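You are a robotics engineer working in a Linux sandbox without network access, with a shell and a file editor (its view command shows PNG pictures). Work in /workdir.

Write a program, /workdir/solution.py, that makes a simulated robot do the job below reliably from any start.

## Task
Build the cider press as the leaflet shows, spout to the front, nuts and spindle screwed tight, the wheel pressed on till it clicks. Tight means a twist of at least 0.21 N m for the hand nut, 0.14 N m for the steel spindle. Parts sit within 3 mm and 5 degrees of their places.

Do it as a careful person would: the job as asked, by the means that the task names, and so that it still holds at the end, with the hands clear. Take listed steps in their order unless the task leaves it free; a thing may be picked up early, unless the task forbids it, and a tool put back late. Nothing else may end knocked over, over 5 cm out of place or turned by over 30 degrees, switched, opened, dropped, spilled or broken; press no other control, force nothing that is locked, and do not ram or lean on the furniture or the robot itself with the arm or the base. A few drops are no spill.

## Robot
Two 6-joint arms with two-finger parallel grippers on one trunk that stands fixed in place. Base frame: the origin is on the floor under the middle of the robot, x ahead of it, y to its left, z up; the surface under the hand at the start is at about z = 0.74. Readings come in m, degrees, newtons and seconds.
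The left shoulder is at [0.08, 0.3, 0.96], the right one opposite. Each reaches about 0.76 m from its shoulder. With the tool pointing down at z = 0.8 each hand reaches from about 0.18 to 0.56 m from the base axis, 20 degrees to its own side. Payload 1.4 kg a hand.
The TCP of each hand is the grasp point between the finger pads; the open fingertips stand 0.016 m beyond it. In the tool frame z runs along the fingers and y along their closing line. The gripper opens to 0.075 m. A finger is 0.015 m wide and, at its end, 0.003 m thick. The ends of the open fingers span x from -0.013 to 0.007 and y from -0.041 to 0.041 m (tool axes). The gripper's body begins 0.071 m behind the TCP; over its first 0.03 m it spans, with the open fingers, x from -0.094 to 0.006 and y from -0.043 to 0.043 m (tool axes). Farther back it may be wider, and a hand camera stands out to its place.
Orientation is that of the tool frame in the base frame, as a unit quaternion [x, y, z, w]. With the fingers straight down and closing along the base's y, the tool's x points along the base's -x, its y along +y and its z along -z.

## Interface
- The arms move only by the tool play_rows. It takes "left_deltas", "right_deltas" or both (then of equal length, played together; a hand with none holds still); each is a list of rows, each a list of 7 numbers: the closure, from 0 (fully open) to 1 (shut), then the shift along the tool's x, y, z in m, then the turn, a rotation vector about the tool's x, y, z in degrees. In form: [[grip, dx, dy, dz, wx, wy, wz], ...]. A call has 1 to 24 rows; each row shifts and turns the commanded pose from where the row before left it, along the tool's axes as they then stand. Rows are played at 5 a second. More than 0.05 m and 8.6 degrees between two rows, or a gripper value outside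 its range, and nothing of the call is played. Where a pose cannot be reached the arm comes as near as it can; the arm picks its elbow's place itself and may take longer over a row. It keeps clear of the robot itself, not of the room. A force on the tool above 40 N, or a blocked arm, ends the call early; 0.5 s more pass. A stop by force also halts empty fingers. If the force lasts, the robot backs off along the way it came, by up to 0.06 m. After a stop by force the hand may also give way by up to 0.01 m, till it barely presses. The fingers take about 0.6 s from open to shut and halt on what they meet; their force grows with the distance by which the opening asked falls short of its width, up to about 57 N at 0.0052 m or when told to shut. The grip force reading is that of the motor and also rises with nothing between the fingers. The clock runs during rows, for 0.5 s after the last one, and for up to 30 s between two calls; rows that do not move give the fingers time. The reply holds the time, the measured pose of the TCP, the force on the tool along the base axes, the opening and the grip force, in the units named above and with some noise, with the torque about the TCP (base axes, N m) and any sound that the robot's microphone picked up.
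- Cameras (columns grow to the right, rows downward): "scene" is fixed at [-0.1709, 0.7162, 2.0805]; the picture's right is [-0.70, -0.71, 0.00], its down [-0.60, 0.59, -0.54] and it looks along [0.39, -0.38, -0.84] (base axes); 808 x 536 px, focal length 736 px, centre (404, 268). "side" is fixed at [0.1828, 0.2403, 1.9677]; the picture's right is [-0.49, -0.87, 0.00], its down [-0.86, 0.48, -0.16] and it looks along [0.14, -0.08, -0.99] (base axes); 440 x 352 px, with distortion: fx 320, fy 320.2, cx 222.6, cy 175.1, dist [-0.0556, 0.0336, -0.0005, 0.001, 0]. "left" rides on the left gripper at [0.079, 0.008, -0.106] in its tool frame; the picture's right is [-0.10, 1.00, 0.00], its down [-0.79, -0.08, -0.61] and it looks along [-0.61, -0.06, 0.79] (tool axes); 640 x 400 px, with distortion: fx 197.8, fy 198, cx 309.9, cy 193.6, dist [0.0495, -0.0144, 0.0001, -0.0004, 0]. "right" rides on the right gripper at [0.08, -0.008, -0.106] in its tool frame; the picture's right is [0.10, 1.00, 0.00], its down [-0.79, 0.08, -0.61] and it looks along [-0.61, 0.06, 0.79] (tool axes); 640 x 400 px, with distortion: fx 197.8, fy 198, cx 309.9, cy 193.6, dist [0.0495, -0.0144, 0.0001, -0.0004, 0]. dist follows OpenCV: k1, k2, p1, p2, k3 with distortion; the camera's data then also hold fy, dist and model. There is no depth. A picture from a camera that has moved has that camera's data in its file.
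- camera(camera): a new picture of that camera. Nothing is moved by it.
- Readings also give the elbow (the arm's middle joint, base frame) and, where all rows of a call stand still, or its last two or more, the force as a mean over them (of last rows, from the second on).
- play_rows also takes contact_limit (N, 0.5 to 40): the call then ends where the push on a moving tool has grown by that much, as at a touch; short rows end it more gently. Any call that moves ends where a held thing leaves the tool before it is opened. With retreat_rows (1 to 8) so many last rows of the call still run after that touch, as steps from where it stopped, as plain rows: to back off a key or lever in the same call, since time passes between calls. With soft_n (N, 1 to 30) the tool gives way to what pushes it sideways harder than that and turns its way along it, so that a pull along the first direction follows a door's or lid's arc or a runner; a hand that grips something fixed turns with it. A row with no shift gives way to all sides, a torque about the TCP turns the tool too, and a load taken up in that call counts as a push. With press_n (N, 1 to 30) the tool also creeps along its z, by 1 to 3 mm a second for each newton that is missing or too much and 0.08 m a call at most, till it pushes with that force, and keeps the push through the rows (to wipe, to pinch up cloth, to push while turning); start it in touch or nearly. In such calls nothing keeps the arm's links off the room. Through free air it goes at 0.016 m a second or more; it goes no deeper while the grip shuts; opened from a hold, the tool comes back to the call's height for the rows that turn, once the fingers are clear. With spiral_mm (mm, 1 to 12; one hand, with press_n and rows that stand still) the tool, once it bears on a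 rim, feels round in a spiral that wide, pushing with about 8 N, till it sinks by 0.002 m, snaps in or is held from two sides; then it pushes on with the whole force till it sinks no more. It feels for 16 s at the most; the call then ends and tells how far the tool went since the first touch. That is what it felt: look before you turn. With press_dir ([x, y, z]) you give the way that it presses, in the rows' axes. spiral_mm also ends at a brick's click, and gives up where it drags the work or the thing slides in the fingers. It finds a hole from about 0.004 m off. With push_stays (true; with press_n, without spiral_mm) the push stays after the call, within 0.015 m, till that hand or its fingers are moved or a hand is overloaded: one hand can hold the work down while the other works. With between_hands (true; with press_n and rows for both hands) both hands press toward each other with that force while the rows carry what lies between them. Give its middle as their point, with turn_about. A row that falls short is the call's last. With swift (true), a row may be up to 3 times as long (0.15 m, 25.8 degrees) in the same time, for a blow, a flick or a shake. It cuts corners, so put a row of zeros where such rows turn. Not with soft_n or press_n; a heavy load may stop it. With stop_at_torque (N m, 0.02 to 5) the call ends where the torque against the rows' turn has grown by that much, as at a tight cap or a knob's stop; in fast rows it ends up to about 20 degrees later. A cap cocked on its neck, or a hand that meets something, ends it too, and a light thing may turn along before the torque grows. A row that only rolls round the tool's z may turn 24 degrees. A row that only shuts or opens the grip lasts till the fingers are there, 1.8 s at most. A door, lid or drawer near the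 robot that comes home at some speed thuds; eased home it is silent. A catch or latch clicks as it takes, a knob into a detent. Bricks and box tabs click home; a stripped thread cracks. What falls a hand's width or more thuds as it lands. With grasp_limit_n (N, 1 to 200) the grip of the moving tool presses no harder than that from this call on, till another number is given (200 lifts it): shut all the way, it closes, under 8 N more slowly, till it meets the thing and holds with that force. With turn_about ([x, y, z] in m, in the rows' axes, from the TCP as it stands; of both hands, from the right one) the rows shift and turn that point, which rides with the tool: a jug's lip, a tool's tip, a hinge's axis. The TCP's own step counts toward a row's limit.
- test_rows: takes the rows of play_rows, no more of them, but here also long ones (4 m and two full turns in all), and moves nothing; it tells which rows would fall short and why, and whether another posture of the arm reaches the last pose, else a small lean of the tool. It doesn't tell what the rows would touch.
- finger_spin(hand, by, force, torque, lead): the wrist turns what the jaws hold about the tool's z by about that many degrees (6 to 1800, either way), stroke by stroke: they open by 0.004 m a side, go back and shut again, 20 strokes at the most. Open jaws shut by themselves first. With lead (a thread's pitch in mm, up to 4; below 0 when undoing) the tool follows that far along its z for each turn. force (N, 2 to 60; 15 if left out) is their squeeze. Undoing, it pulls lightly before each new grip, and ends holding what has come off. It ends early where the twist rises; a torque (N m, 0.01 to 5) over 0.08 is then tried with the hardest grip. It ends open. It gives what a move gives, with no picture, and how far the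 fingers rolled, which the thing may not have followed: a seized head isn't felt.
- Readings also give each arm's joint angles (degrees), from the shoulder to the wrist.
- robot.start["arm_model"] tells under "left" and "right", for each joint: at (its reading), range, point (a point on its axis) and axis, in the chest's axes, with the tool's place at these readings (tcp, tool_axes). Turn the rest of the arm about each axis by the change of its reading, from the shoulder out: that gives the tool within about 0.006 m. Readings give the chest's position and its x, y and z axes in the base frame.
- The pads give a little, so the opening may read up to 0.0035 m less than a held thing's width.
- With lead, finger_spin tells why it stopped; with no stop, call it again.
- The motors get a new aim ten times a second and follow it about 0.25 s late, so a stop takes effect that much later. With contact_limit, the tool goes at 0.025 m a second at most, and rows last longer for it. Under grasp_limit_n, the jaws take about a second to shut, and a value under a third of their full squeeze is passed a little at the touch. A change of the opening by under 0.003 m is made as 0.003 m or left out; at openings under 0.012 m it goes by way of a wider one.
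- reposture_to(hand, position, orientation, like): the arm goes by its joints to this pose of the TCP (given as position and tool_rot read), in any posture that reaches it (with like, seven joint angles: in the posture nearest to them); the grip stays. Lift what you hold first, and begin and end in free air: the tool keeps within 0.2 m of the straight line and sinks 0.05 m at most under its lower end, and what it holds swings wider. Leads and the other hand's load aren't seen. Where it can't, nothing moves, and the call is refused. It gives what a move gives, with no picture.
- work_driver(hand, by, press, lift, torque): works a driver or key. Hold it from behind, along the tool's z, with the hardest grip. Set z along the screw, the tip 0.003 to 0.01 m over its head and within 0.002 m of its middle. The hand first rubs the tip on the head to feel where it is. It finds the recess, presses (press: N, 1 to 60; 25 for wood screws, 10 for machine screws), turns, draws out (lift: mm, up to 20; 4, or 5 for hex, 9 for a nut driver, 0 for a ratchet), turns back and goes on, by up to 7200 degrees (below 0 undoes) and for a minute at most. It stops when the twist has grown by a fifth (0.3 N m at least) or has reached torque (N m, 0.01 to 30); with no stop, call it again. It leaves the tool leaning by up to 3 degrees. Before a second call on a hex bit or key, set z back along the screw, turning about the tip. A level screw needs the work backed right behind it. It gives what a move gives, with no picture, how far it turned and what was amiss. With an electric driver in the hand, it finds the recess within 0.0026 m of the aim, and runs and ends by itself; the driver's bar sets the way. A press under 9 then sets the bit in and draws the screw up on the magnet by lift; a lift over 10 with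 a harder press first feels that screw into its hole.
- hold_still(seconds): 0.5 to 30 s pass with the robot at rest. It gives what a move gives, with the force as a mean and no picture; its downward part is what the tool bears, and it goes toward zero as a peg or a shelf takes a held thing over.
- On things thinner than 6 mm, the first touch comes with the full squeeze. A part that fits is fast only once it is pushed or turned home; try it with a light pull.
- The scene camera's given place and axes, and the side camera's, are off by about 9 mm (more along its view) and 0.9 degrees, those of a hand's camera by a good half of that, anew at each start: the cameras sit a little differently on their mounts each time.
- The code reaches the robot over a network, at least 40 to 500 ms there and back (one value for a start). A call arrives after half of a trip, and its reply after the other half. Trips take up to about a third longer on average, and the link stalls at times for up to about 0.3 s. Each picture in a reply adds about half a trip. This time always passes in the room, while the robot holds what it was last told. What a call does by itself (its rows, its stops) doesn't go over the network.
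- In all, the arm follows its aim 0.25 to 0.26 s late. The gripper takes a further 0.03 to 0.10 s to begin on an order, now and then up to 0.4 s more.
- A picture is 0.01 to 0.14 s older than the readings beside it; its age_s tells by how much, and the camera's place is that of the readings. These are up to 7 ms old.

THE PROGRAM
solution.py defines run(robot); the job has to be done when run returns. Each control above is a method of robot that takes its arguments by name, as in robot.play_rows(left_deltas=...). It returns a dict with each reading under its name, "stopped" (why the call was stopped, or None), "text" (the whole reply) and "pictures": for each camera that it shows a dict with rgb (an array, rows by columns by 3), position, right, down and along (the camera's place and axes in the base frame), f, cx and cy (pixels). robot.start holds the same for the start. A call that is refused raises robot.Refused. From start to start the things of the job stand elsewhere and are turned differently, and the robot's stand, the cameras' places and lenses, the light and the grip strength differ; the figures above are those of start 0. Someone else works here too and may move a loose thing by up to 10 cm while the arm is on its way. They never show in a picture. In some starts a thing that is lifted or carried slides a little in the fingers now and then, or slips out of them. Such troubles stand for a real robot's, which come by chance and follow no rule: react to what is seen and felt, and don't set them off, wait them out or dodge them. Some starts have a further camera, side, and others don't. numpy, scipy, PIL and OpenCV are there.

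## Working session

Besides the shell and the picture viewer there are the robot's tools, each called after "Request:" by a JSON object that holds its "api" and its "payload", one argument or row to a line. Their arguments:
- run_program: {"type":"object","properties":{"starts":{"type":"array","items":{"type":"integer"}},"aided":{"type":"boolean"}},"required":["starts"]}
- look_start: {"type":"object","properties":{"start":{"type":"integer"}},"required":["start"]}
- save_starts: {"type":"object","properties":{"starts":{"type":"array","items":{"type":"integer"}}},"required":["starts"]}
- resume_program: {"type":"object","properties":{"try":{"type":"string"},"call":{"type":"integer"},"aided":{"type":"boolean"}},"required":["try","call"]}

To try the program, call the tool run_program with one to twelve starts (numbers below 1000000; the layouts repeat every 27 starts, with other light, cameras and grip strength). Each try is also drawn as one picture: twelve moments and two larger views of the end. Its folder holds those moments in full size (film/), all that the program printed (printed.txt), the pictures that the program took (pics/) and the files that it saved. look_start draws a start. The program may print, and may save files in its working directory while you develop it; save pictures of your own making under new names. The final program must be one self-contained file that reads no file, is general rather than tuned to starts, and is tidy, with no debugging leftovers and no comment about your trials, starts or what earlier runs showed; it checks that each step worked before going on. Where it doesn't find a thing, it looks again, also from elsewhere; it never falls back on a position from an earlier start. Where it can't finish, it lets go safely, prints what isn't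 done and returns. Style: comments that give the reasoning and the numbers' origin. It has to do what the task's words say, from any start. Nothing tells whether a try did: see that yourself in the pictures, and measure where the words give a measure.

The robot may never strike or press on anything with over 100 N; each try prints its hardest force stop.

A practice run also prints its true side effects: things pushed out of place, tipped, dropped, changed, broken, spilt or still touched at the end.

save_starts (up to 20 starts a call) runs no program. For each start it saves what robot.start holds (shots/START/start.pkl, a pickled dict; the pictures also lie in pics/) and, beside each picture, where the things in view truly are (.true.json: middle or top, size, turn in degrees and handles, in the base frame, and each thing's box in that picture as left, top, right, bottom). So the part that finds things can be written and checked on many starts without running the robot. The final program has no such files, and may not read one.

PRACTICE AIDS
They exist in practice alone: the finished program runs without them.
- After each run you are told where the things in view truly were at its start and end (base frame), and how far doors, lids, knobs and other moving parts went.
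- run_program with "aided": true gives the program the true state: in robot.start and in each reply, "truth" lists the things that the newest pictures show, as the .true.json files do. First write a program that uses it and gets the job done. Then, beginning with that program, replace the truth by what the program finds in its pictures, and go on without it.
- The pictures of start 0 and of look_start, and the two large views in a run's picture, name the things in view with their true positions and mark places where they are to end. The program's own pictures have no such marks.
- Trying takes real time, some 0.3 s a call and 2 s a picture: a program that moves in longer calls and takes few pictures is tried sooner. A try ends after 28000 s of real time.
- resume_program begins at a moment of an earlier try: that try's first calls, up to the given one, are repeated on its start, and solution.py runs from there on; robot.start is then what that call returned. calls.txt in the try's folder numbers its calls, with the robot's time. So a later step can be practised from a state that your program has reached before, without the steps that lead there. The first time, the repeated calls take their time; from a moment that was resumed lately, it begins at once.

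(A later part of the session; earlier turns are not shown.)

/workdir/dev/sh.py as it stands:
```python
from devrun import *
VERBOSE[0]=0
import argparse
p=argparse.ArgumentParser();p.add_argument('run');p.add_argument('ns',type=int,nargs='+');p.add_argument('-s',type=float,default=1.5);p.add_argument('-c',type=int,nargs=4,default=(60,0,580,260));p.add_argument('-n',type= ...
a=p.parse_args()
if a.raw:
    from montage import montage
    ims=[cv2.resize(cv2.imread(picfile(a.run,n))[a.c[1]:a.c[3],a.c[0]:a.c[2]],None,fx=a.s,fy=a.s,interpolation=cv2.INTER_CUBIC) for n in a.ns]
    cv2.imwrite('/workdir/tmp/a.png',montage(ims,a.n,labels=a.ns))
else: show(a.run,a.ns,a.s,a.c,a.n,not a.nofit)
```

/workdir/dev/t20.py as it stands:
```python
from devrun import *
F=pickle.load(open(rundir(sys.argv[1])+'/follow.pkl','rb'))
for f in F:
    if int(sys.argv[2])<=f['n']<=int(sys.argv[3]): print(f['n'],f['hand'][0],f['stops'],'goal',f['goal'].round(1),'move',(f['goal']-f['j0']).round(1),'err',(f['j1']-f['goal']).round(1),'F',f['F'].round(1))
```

```bash
cd /workdir; sec(){ awk -v k=$2 '$1=="--"&&$3==k{p=1} $1=="++"&&$3==k{print;exit} p' runs/037_start$1/log.txt | grep -v "^== snap" | cut -c1-${4:-125} | head -$3; }; echo 167; sec 167 8 70 | grep -v "^    down" | awk 'NR<34'; echo 176; sec 176 3 70 | grep -v "^    down"| awk 'NR<30'
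```

```text
167
-- fit 8 stave call 416 t 784.3
    direct stave 1.1 416  F [-0.4 -0.9 -0.4] w23.9   
    take stave right grip 0 tilt 39 at [ 0.46 -0.28  0.8 ] ([456, -281, 798], -93.0)
  #419 r cam 2.8mm 0.52° (0.2s) bas92/147
  #424 r cam 2.5mm 0.52° (0.2s) bas93/155
  #426 r cam 0.9mm 0.10° (0.2s) bas94/158
  #431 r cam 0.5mm 0.18° (0.2s) bas100/68 sta*75/12
  #438 r cam 0.7mm 0.13° (0.2s) bas100/60 sta*93/49
  #445 r cam 1.1mm 0.06° (0.2s) bas100/60 sta*93/48
  #452 r cam 0.6mm 0.06° (0.2s) bas100/60 sta*91/80
  #454 r cam 0.6mm 0.11° (0.2s) bas100/58 sta*92/78
    hover 454 [1.0 -0.8 21.8 | -2.0 0.8 -0.0] F [-1.1  0.  -0.5] w9.0 m92/78  
  #458 r cam 1.0mm 0.15° (0.2s) bas100/59 sta*89/76
    look 458 [2.2 2.7 21.0 | 0.5 -0.9 0.2] F [0.5 0.4 3.4] w9.0 m89/76  
  #462 r cam 0.4mm 0.05° (0.2s) bas100/55 sta*89/77
    look 462 [2.1 2.5 21.1 | 0.6 -0.8 0.5] F [ 0.4 -0.3 -0.8] w9.0 m89/77  
  #465 r cam 0.5mm 0.11° (0.2s) bas100/54 sta*92/78
  #469 r cam 0.7mm 0.06° (0.2s) bas98/61 sta*91/78
    hover 469 [-0.8 -0.5 21.9 | -1.5 1.2 0.3] F [-2.3 -0.5 -0.7] w9.0 m91/78  
  #473 r cam 0.7mm 0.12° (0.2s) bas100/59 sta*86/76
    look 473 [2.2 3.2 21.0 | 0.9 -0.7 0.1] F [ 0.9 -0.4  1.9] w9.0 m86/76  
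  #477 r cam 0.5mm 0.11° (0.2s) bas98/54 sta*90/77
    look 477 [1.9 2.7 21.2 | 0.7 -0.5 0.4] F [1.  1.4 0.6] w9.0 m90/77  
  #480 r cam 0.5mm 0.04° (0.2s) bas100/57 sta*91/79
  #487 r cam 0.3mm 0.18° (0.2s) bas100/59 sta*91/79
  #492 r cam 0.2mm 0.08° (0.2s) bas100/58 sta*92/79
    hover 492 [-1.1 0.0 22.1 | -1.2 1.2 0.2] F [ 0.9  0.5 -1.2] w9.0 m92/79  
  #496 r cam 0.9mm 0.14° (0.2s) bas100/54 sta*82/76
    look 496 [2.6 3.2 20.9 | 0.9 -0.8 0.9] F [-0.2 -0.8  2.2] w9.0 m82/76  
  #500 r cam 0.2mm 0.09° (0.2s) bas100/52 sta*85/77
    look 500 [2.3 3.1 22.0 | 0.8 -0.7 1.2] F [-2.7 -1.  -0.5] w9.0 m85/77  
  #503 r cam 0.5mm 0.07° (0.2s) bas100/55 sta*91/80
  #505 r cam 0.5mm 0.04° (0.2s) bas100/57 sta*84/45
176
-- fit 3 stave call 198 t 334.4
    direct stave 8.6 198  F [ 1.1 -0.4 -0.5] w47.0   
    by_hand 10.6 198  F [ 1.1 -0.4 -0.5] w47.0   
    take stave right grip 0 tilt 51 at [ 0.46 -0.36  0.8 ] ([470, -346, 798], -90.0)
  #204 r cam 1.8mm 0.46° (0.2s) 
  #206 r cam 0.3mm 0.11° (0.1s) 
  #210 r cam 1.2mm 0.14° (0.1s) 
  #222 r cam 1.3mm 0.46° (0.2s) bas98/66 sta*95/117 rin38/62
  #229 r cam 0.6mm 0.16° (0.2s) bas100/68 sta*95/121
  #231 r cam 0.1mm 0.15° (0.2s) bas98/68 sta*98/124 rin44/72
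  #234 r cam 0.4mm 0.12° (0.2s) bas98/70 sta*98/124
    hover 234 [3.4 1.6 19.7 | 2.2 -2.2 0.2] F [-1.6 -0.9 -0.6] w9.0 m98/124  
  #238 r cam 1.4mm 0.27° (0.2s) bas98/71 sta*93/123
    look 238 [6.3 2.1 17.3 | 0.9 -1.5 -0.2] F [-2.4 -2.1 -0.6] w9.0 m93/123  
  #243 r cam 0.9mm 0.21° (0.2s) bas97/74 sta*97/124
    look 243 [6.4 2.9 17.3 | 0.9 -2.0 -0.2] F [ 0.8  0.3 -0.8] w9.0 m97/124  
  #246 r cam 0.5mm 0.08° (0.2s) bas100/70 sta*95/123
  #253 r cam 0.6mm 0.10° (0.2s) bas97/70 sta*92/118
  #256 r cam 0.2mm 0.02° (0.2s) bas100/70 sta*95/123
    hover 256 [1.3 2.3 19.1 | 1.7 -2.6 0.4] F [ 0.8  0.8 -0.4] w9.0 m95/123  
  #260 r cam 2.7mm 0.29° (0.2s) bas100/69 sta*96/122
    look 260 [6.8 4.2 17.5 | 0.7 -1.6 0.0] F [0.4 2.2 0.2] w9.0 m96/122  
  #265 r cam 2.0mm 0.28° (0.2s) bas96/75 sta*97/122
    look 265 [10.4 5.5 17.3 | 1.2 -2.3 0.2] F [-1.2 -0.9 -0.6] w9.0 m97/122  
  #268 r cam 0.6mm 0.12° (0.2s) bas100/75 sta*96/122 rin42/70
  #272 r cam 0.8mm 0.05° (0.2s) bas98/70 sta*98/124
    hover 272 [2.8 2.1 18.8 | 2.0 -2.4 -0.1] F [-2.3 -0.8 -0.8] w9.0 m98/124  
  #276 r cam 0.7mm 0.12° (0.2s) bas98/72 sta*99/123
    look 276 [6.4 3.4 17.6 | 0.9 -1.4 0.0] F [2.2 0.7 1.3] w9.0 m99/123  
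```

```bash
cd /workdir/dev; python sh.py 037_start167 454 458 473 477 -s 3 -c 220 60 420 220 -n 2; cp ../tmp/a.png ../tmp/b.png; python t20.py 037_start176 222 278 | cut -c1-200 | head -42
```

```text
223 r 1 goal [ 32.9  57.2  55.9  11.8 -13.   -7.2] move [-0.1 -2.8  9.2 -8.9  0.   0.6] err [ 0.1  0.4 -0.  -0.2  0.1  0.1] F [ 0.9  0.9 -0.4]
224 r 1 goal [ 32.9  57.3  55.9  11.6 -13.   -7.2] move [-0.1 -0.3  0.   0.   0.   0. ] err [-0.4 -0.3 -0.3  0.2 -0.  -0. ] F [1.3 0.2 0.3]
225 r 1 goal [ 32.9  57.   55.9  11.7 -13.   -7.2] move [0.4 0.  0.3 0.  0.  0. ] err [-0.2 -0.1  0.8 -0.3 -0.   0.1] F [ 0.  -1.  -1.3]
226 r 1 goal [ 32.9  57.   56.2  11.4 -13.   -7.1] move [ 0.2  0.  -0.5  0.   0.   0. ] err [ 0.1  0.1  0.3  0.1  0.1 -0. ] F [ 2.2  0.2 -0.3]
227 r 1 goal [ 32.9  57.   56.2  11.5 -13.   -7.1] move [-0.1  0.  -0.4  0.   0.   0. ] err [ 0.1 -0.  -0.6  0.1  0.2  0. ] F [1.4 0.7 0. ]
228 r 1 goal [ 33.   57.   56.1  11.6 -12.8  -7.1] move [0.  0.  0.6 0.  0.  0. ] err [-0.2 -0.   1.2 -0.3 -0.3 -0. ] F [-1.7 -1.1 -0.8]
230 r 1 goal [ 32.9  57.   56.5  11.3 -13.1  -7.2] move [ 0.   0.  -0.8  0.   0.   0. ] err [ 0.1  0.1 -0.4  0.3  0.1 -0. ] F [1.6 1.8 0.7]
232 r 1 goal [ 33.   57.7  54.6  13.1 -12.9  -7.2] move [ 0.   0.6 -1.5  1.5  0.   0. ] err [-0.1 -0.5  0.4 -0.5 -0.1  0.1] F [-1.4  0.8 -0.1]
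233 r 1 goal [ 32.9  57.6  55.   12.5 -13.   -7.1] move [0.  0.4 0.  0.  0.  0. ] err [-0.   0.1  0.   0.   0.  -0. ] F [-1.6 -0.9 -0.6]
235 r 1 goal [ 32.9  58.1  55.   12.6 -13.   -7.1] move [-0.   0.4  0.   0.  -0.   0. ] err [ 0.1 -0.2  0.  -0.1  0.   0.1] F [-1.5 -1.5 -0.1]
236 r 1 goal [ 33.1  58.2  54.9  13.2 -12.6  -7.1] move [ 0.1  0.3 -0.1  0.7  0.4 -0. ] err [-0.  -0.1 -0.3 -0.3  0.  -0.2] F [-1.5 -0.4 -0.1]
237 r 1 goal [ 33.2  61.7  47.8  18.8 -12.2  -7.3] move [ 0.2  3.7 -6.8  5.9  0.3  0. ] err [ 0.1 -0.6 -0.  -0.7  0.3  0. ] F [-2.4 -2.1 -0.6]
241 r 20 goal [ 33.4  61.3  48.3  17.6 -11.9  -7.3] move [ 0.   0.1  0.5 -0.6  0.   0. ] err [ 0.2 -0.4  0.4 -0.4  0.4 -0. ] F [-0.4 -0.7  0.5]
244 r 1 goal [ 33.6  60.6  47.7  18.2 -11.4  -7.3] move [-0.  -0.2 -0.9  1.1 -0.  -0. ] err [0.1 0.1 0.3 0.  0.1 0. ] F [ 0.  -0.5 -0.2]
247 r 1 goal [ 33.4  58.2  53.4  14.1 -12.1  -7.3] move [-0.1 -2.5  5.4 -4.2 -0.8  0. ] err [ 0.   0.3 -0.1 -0.3  0.2 -0. ] F [ 0.5 -0.7 -0.5]
248 r 1 goal [ 33.4  58.   53.8  13.8 -11.9  -7.3] move [ 0.  -0.5  0.5  0.   0.   0. ] err [ 0.  -0.2  0.3  0.3 -0.1 -0. ] F [ 0.8 -0.3 -1.3]
249 r 1 goal [ 33.5  58.2  53.4  14.1 -11.9  -7.4] move [ 0.   0.4 -0.7  0.   0.   0. ] err [ 0.  -0.3  0.7 -0.   0.   0. ] F [0.7 0.1 0.4]
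250 r 1 goal [ 33.5  58.2  53.4  14.1 -11.9  -7.3] move [ 0.   0.3 -0.6  0.   0.   0. ] err [ 0.1 -0.4  1.  -0.5 -0.   0.1] F [ 0.   0.5 -0.8]
251 r 1 goal [ 33.4  57.7  53.9  13.6 -11.9  -7.3] move [-0.2  0.  -0.5  0.   0.   0. ] err [ 0.2 -0.1  0.4  0.1  0.1 -0.1] F [ 0.3  0.2 -0.7]
252 r 1 goal [ 33.5  58.   53.9  13.7 -11.8  -7.3] move [-0.1  0.3 -0.5  0.   0.   0. ] err [ 0.1 -0.3  0.4  0.   0.   0. ] F [1.  0.8 0.1]
254 r 1 goal [ 33.6  58.   53.8  13.7 -11.8  -7.3] move [ 0.   0.3 -0.5  0.   0.   0. ] err [ 0.  -0.2  0.2  0.2 -0.1 -0. ] F [ 0.2 -0.2  0.1]
255 r 1 goal [ 33.5  58.1  53.6  13.9 -11.9  -7.3] move [-0.1  0.3 -0.4  0.   0.   0. ] err [ 0.1 -0.1  0.5 -0.3  0.1  0. ] F [ 0.8  0.8 -0.4]
257 r 1 goal [ 33.6  58.3  54.2  13.6 -11.8  -7.3] move [ 0.   0.4  0.   0.  -0.   0. ] err [-0.1 -0.1 -0.  -0.2 -0.2 -0.1] F [0.9 0.8 0.3]
258 r 1 goal [ 33.4  58.9  53.3  14.6 -11.9  -6.9] move [-0.1  0.7 -0.9  1.2  0.1  0.5] err [-0.  -0.4  0.2 -0.5  0.1 -0.1] F [-0.3  0.   0.3]
259 r 1 goal [ 33.6  62.6  45.8  20.4 -11.5  -7.1] move [ 0.2  4.1 -7.7  6.3  0.3 -0.1] err [-0.2 -0.  -1.  -0.6  0.1 -0.2] F [0.4 2.2 0.2]
263 r 20 goal [ 33.4  62.6  45.3  19.2 -11.4  -7.3] move [ 0.   0.1  0.5 -0.6  0.   0. ] err [ 0.1 -0.1  0.1 -0.7 -0.2 -0.1] F [ 0.2 -0.3  1.4]
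266 r 1 goal [ 33.4  62.4  44.2  19.8 -11.8  -7.5] move [-0.  -0.1 -1.   1.2 -0.  -0. ] err [ 0.   0.1  0.3 -0.2  0.1 -0. ] F [1.7 0.8 0.4]
269 r 1 goal [ 33.4  58.9  51.7  15.6 -11.8  -6.9] move [ 0.  -3.6  7.  -4.   0.   0.6] err [-0.2  0.1  0.2 -0.3 -0.2  0.1] F [ 0.5  0.6 -0.2]
270 r 1 goal [ 33.3  59.   51.9  15.2 -11.9  -6.8] move [0.2 0.  0.  0.  0.  0. ] err [ 0.1 -0.1  0.2 -0.1  0.1 -0. ] F [-1.1 -1.  -1.9]
271 r 1 goal [ 33.4  58.9  52.2  15.1 -11.9  -6.8] move [-0.1  0.   0.   0.   0.   0. ] err [ 0.1 -0.1  0.2 -0.2  0.2  0. ] F [-2.3 -0.8 -0.8]
273 r 1 goal [ 33.4  59.1  52.4  14.9 -11.7  -6.8] move [ 0.   0.3  0.   0.  -0.   0. ] err [-0.   0.1 -0.7  0.5 -0.  -0. ] F [ 0.4  0.2 -0.6]
274 r 1 goal [ 33.4  59.4  52.1  15.7 -11.8  -6.9] move [-0.   0.1  0.3  0.4 -0.1 -0. ] err [-0.1 -0.3  0.  -0.6 -0.1 -0.2] F [-1.6 -0.6 -0.6]
275 r 1 goal [ 33.6  63.3  44.3  21.7 -11.4  -7.1] move [ 0.3  4.2 -7.9  6.5  0.5  0.1] err [-0.1 -0.1 -0.9 -0.5 -0.1 -0.1] F [2.2 0.7 1.3]
```

View /workdir/tmp/b.png

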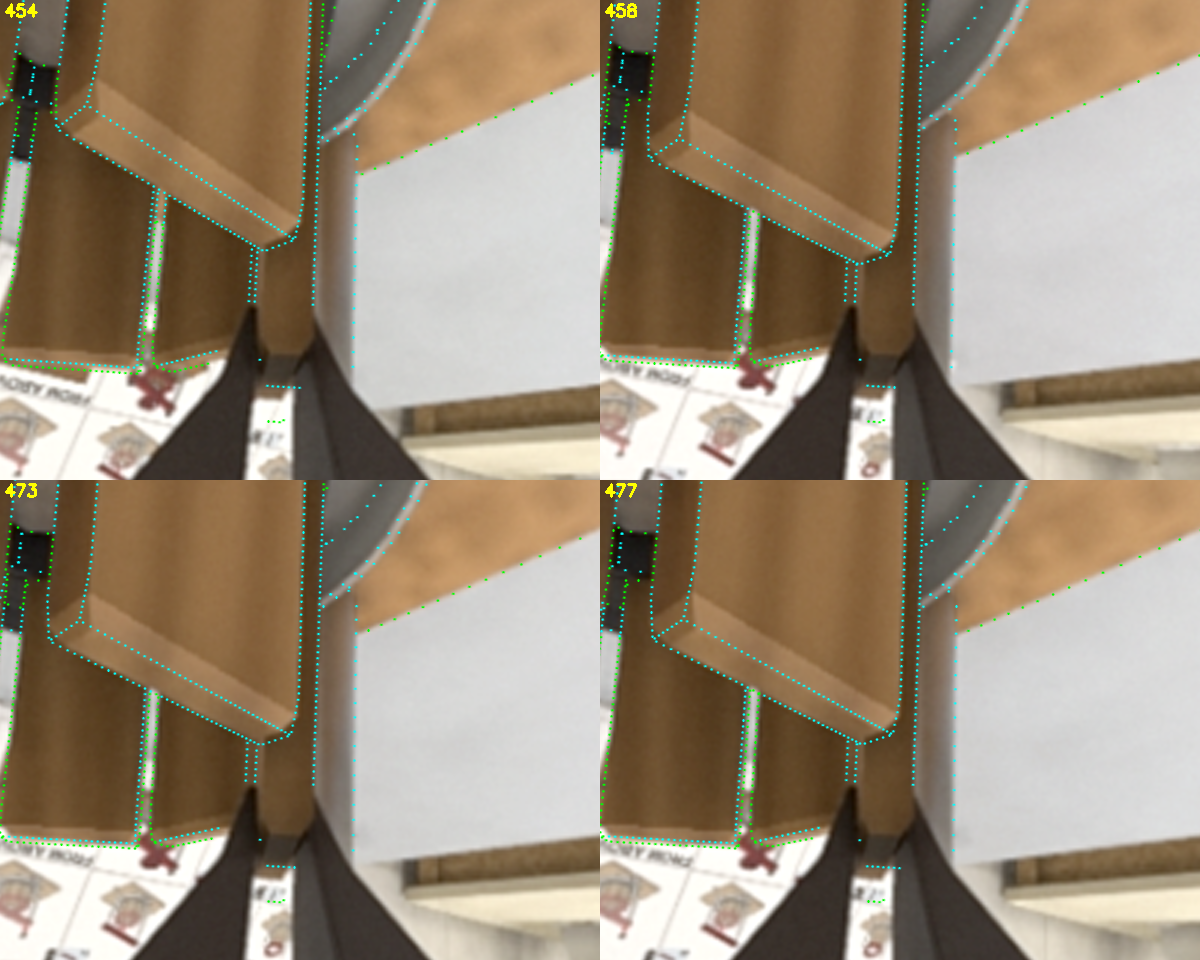

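```bash
cd /workdir; ls; ls dev dev/src; wc -l dev/src/*.py; cat solution.py | head -50; ls runs | tail -5
```

```text
__pycache__
dev
montage.py
pics
runs
shots
solution.py
start0
tmp
dev:
__pycache__
ba.py
ba0.pkl
ba1.pkl
ba2.pkl
ba3.pkl
build.py
cal0.pkl
cl.py
devrun.py
ed.py
errm.py
exp.py
fit2.py
fl.py
fl2.py
full.py
fv.py
ideal.py
k0.py
layouts.py
lib0.py
play.py
sh.py
shapes0.py
sol.py
sol0.py
sol1.py
src
src_old6
src_old7
src_old8
src_old9
t1.py
t10.py
t11.py
t12.py
t13.py
t14.py
t15.py
t16.py
t17.py
t18.py
t2.py
t20.py
t21.py
t22.py
t23.py
t24.py
t25.py
t26.py
t27.py
t28.py
t29.py
t3.py
t30.py
t31.py
t32.py
t33.py
t34.py
t35.py
t36.py
t4.py
t5.py
t6.py
t7.py
t8.py
t9.py

dev/src:
10_geometry.py
20_robot.py
30_parts.py
40_vision.py
50_arm.py
60_world.py
65_search.py
70_routes.py
75_holds.py
80_survey.py
85_handling.py
87_fetching.py
88_screwing.py
90_building.py
   265 dev/src/10_geometry.py
   114 dev/src/20_robot.py
   114 dev/src/30_parts.py
   270 dev/src/40_vision.py
   259 dev/src/50_arm.py
   248 dev/src/60_world.py
   151 dev/src/65_search.py
   119 dev/src/70_routes.py
    70 dev/src/75_holds.py
   194 dev/src/80_survey.py
   238 dev/src/85_handling.py
   231 dev/src/87_fetching.py
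    79 dev/src/88_screwing.py
   137 dev/src/90_building.py
  2489 total
import sys; sys.path.insert(0,'/workdir/dev')
from devrun import *
def run(robot):
    rb=Proxy(robot);a=Arm(rb,'left');a.floor=TABLE_Z
    def log(tag):
        m=joints_for('left',a.read);st=to_step(inverse(a.read)@frames('left',a.command)[-1])
        print(tag,'F',force(a).round(1),'T',a.reply['left_torque'],'p',(a.read[:3,3]*1e3).round(1),'tilt %.1f'%lean_of(a.read@turn_x(180)),'cmd-m',(a.command-m).round(1),'%.0fmm %.1f°'%(size(st[:3])*1e3,size(st[3:])),a.reply['stopped'] and a.reply['stopped'][:60],'t',a.reply['t'])
    def down(tilt,roll):
        a.pin(a.read);a.follow(a.line(moved(a.tool(),0.06*UP)),.5)
        tool=leaning(np.array([0.52,0.57,0.80]),30,tilt,roll)
        a.follow([a.joints_to(moved(tool,.05*UP))],opening=0);a.follow(a.line(tool));a.pin()
        for k in range(30):
            a.follow(a.line(moved(a.tool(),-0.006*UP)),.2,free=False)
            if force(a)[2]>2.0: break
        log('touch')
    for tilt,roll in ((45,0),(70,90)):
        print('=====',tilt,roll)
        down(tilt,roll);j=a.joints
        try:
            for f in range(4,31,2): a.push([f-1,f,f],joints=j);log('A%d'%f)
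        except Trouble as t: print(t)
        down(tilt,roll);j=a.joints
        try:
            a.play(a.aim(np.tile(j,(21,1)),0,np.r_[np.linspace(2,26,13),np.linspace(26,0,8)]));log('C')
        except Trouble as t: print(t)
        down(tilt,roll);j=a.joints
        for k in range(3):
            d=(-UP@a.read[:3,:3]).tolist()
            r=rb.play_rows(left_deltas=[[1,0,0,0,0,0,0]]*12,press_n=25,press_dir=d);a.note(r);log('B');print(r['text'][:300].split('t:')[0])
        down(tilt,roll);j=a.joints
        try:
            for f in range(4,31,4):
                d=(-UP@frames('left',a.command)[-1][:3,:3]).tolist()
                a.play(a.aim(np.tile(j,(3,1)),0,np.array([f-2.,f,f])),press_n=f,press_dir=d);log('D%d'%f)
        except Trouble as t: print(t)
    a.pin(a.read);a.follow(a.line(moved(a.tool(),0.06*UP)),.5)
037_start177
037_start178
037_start184
037_start187
038_start0
```

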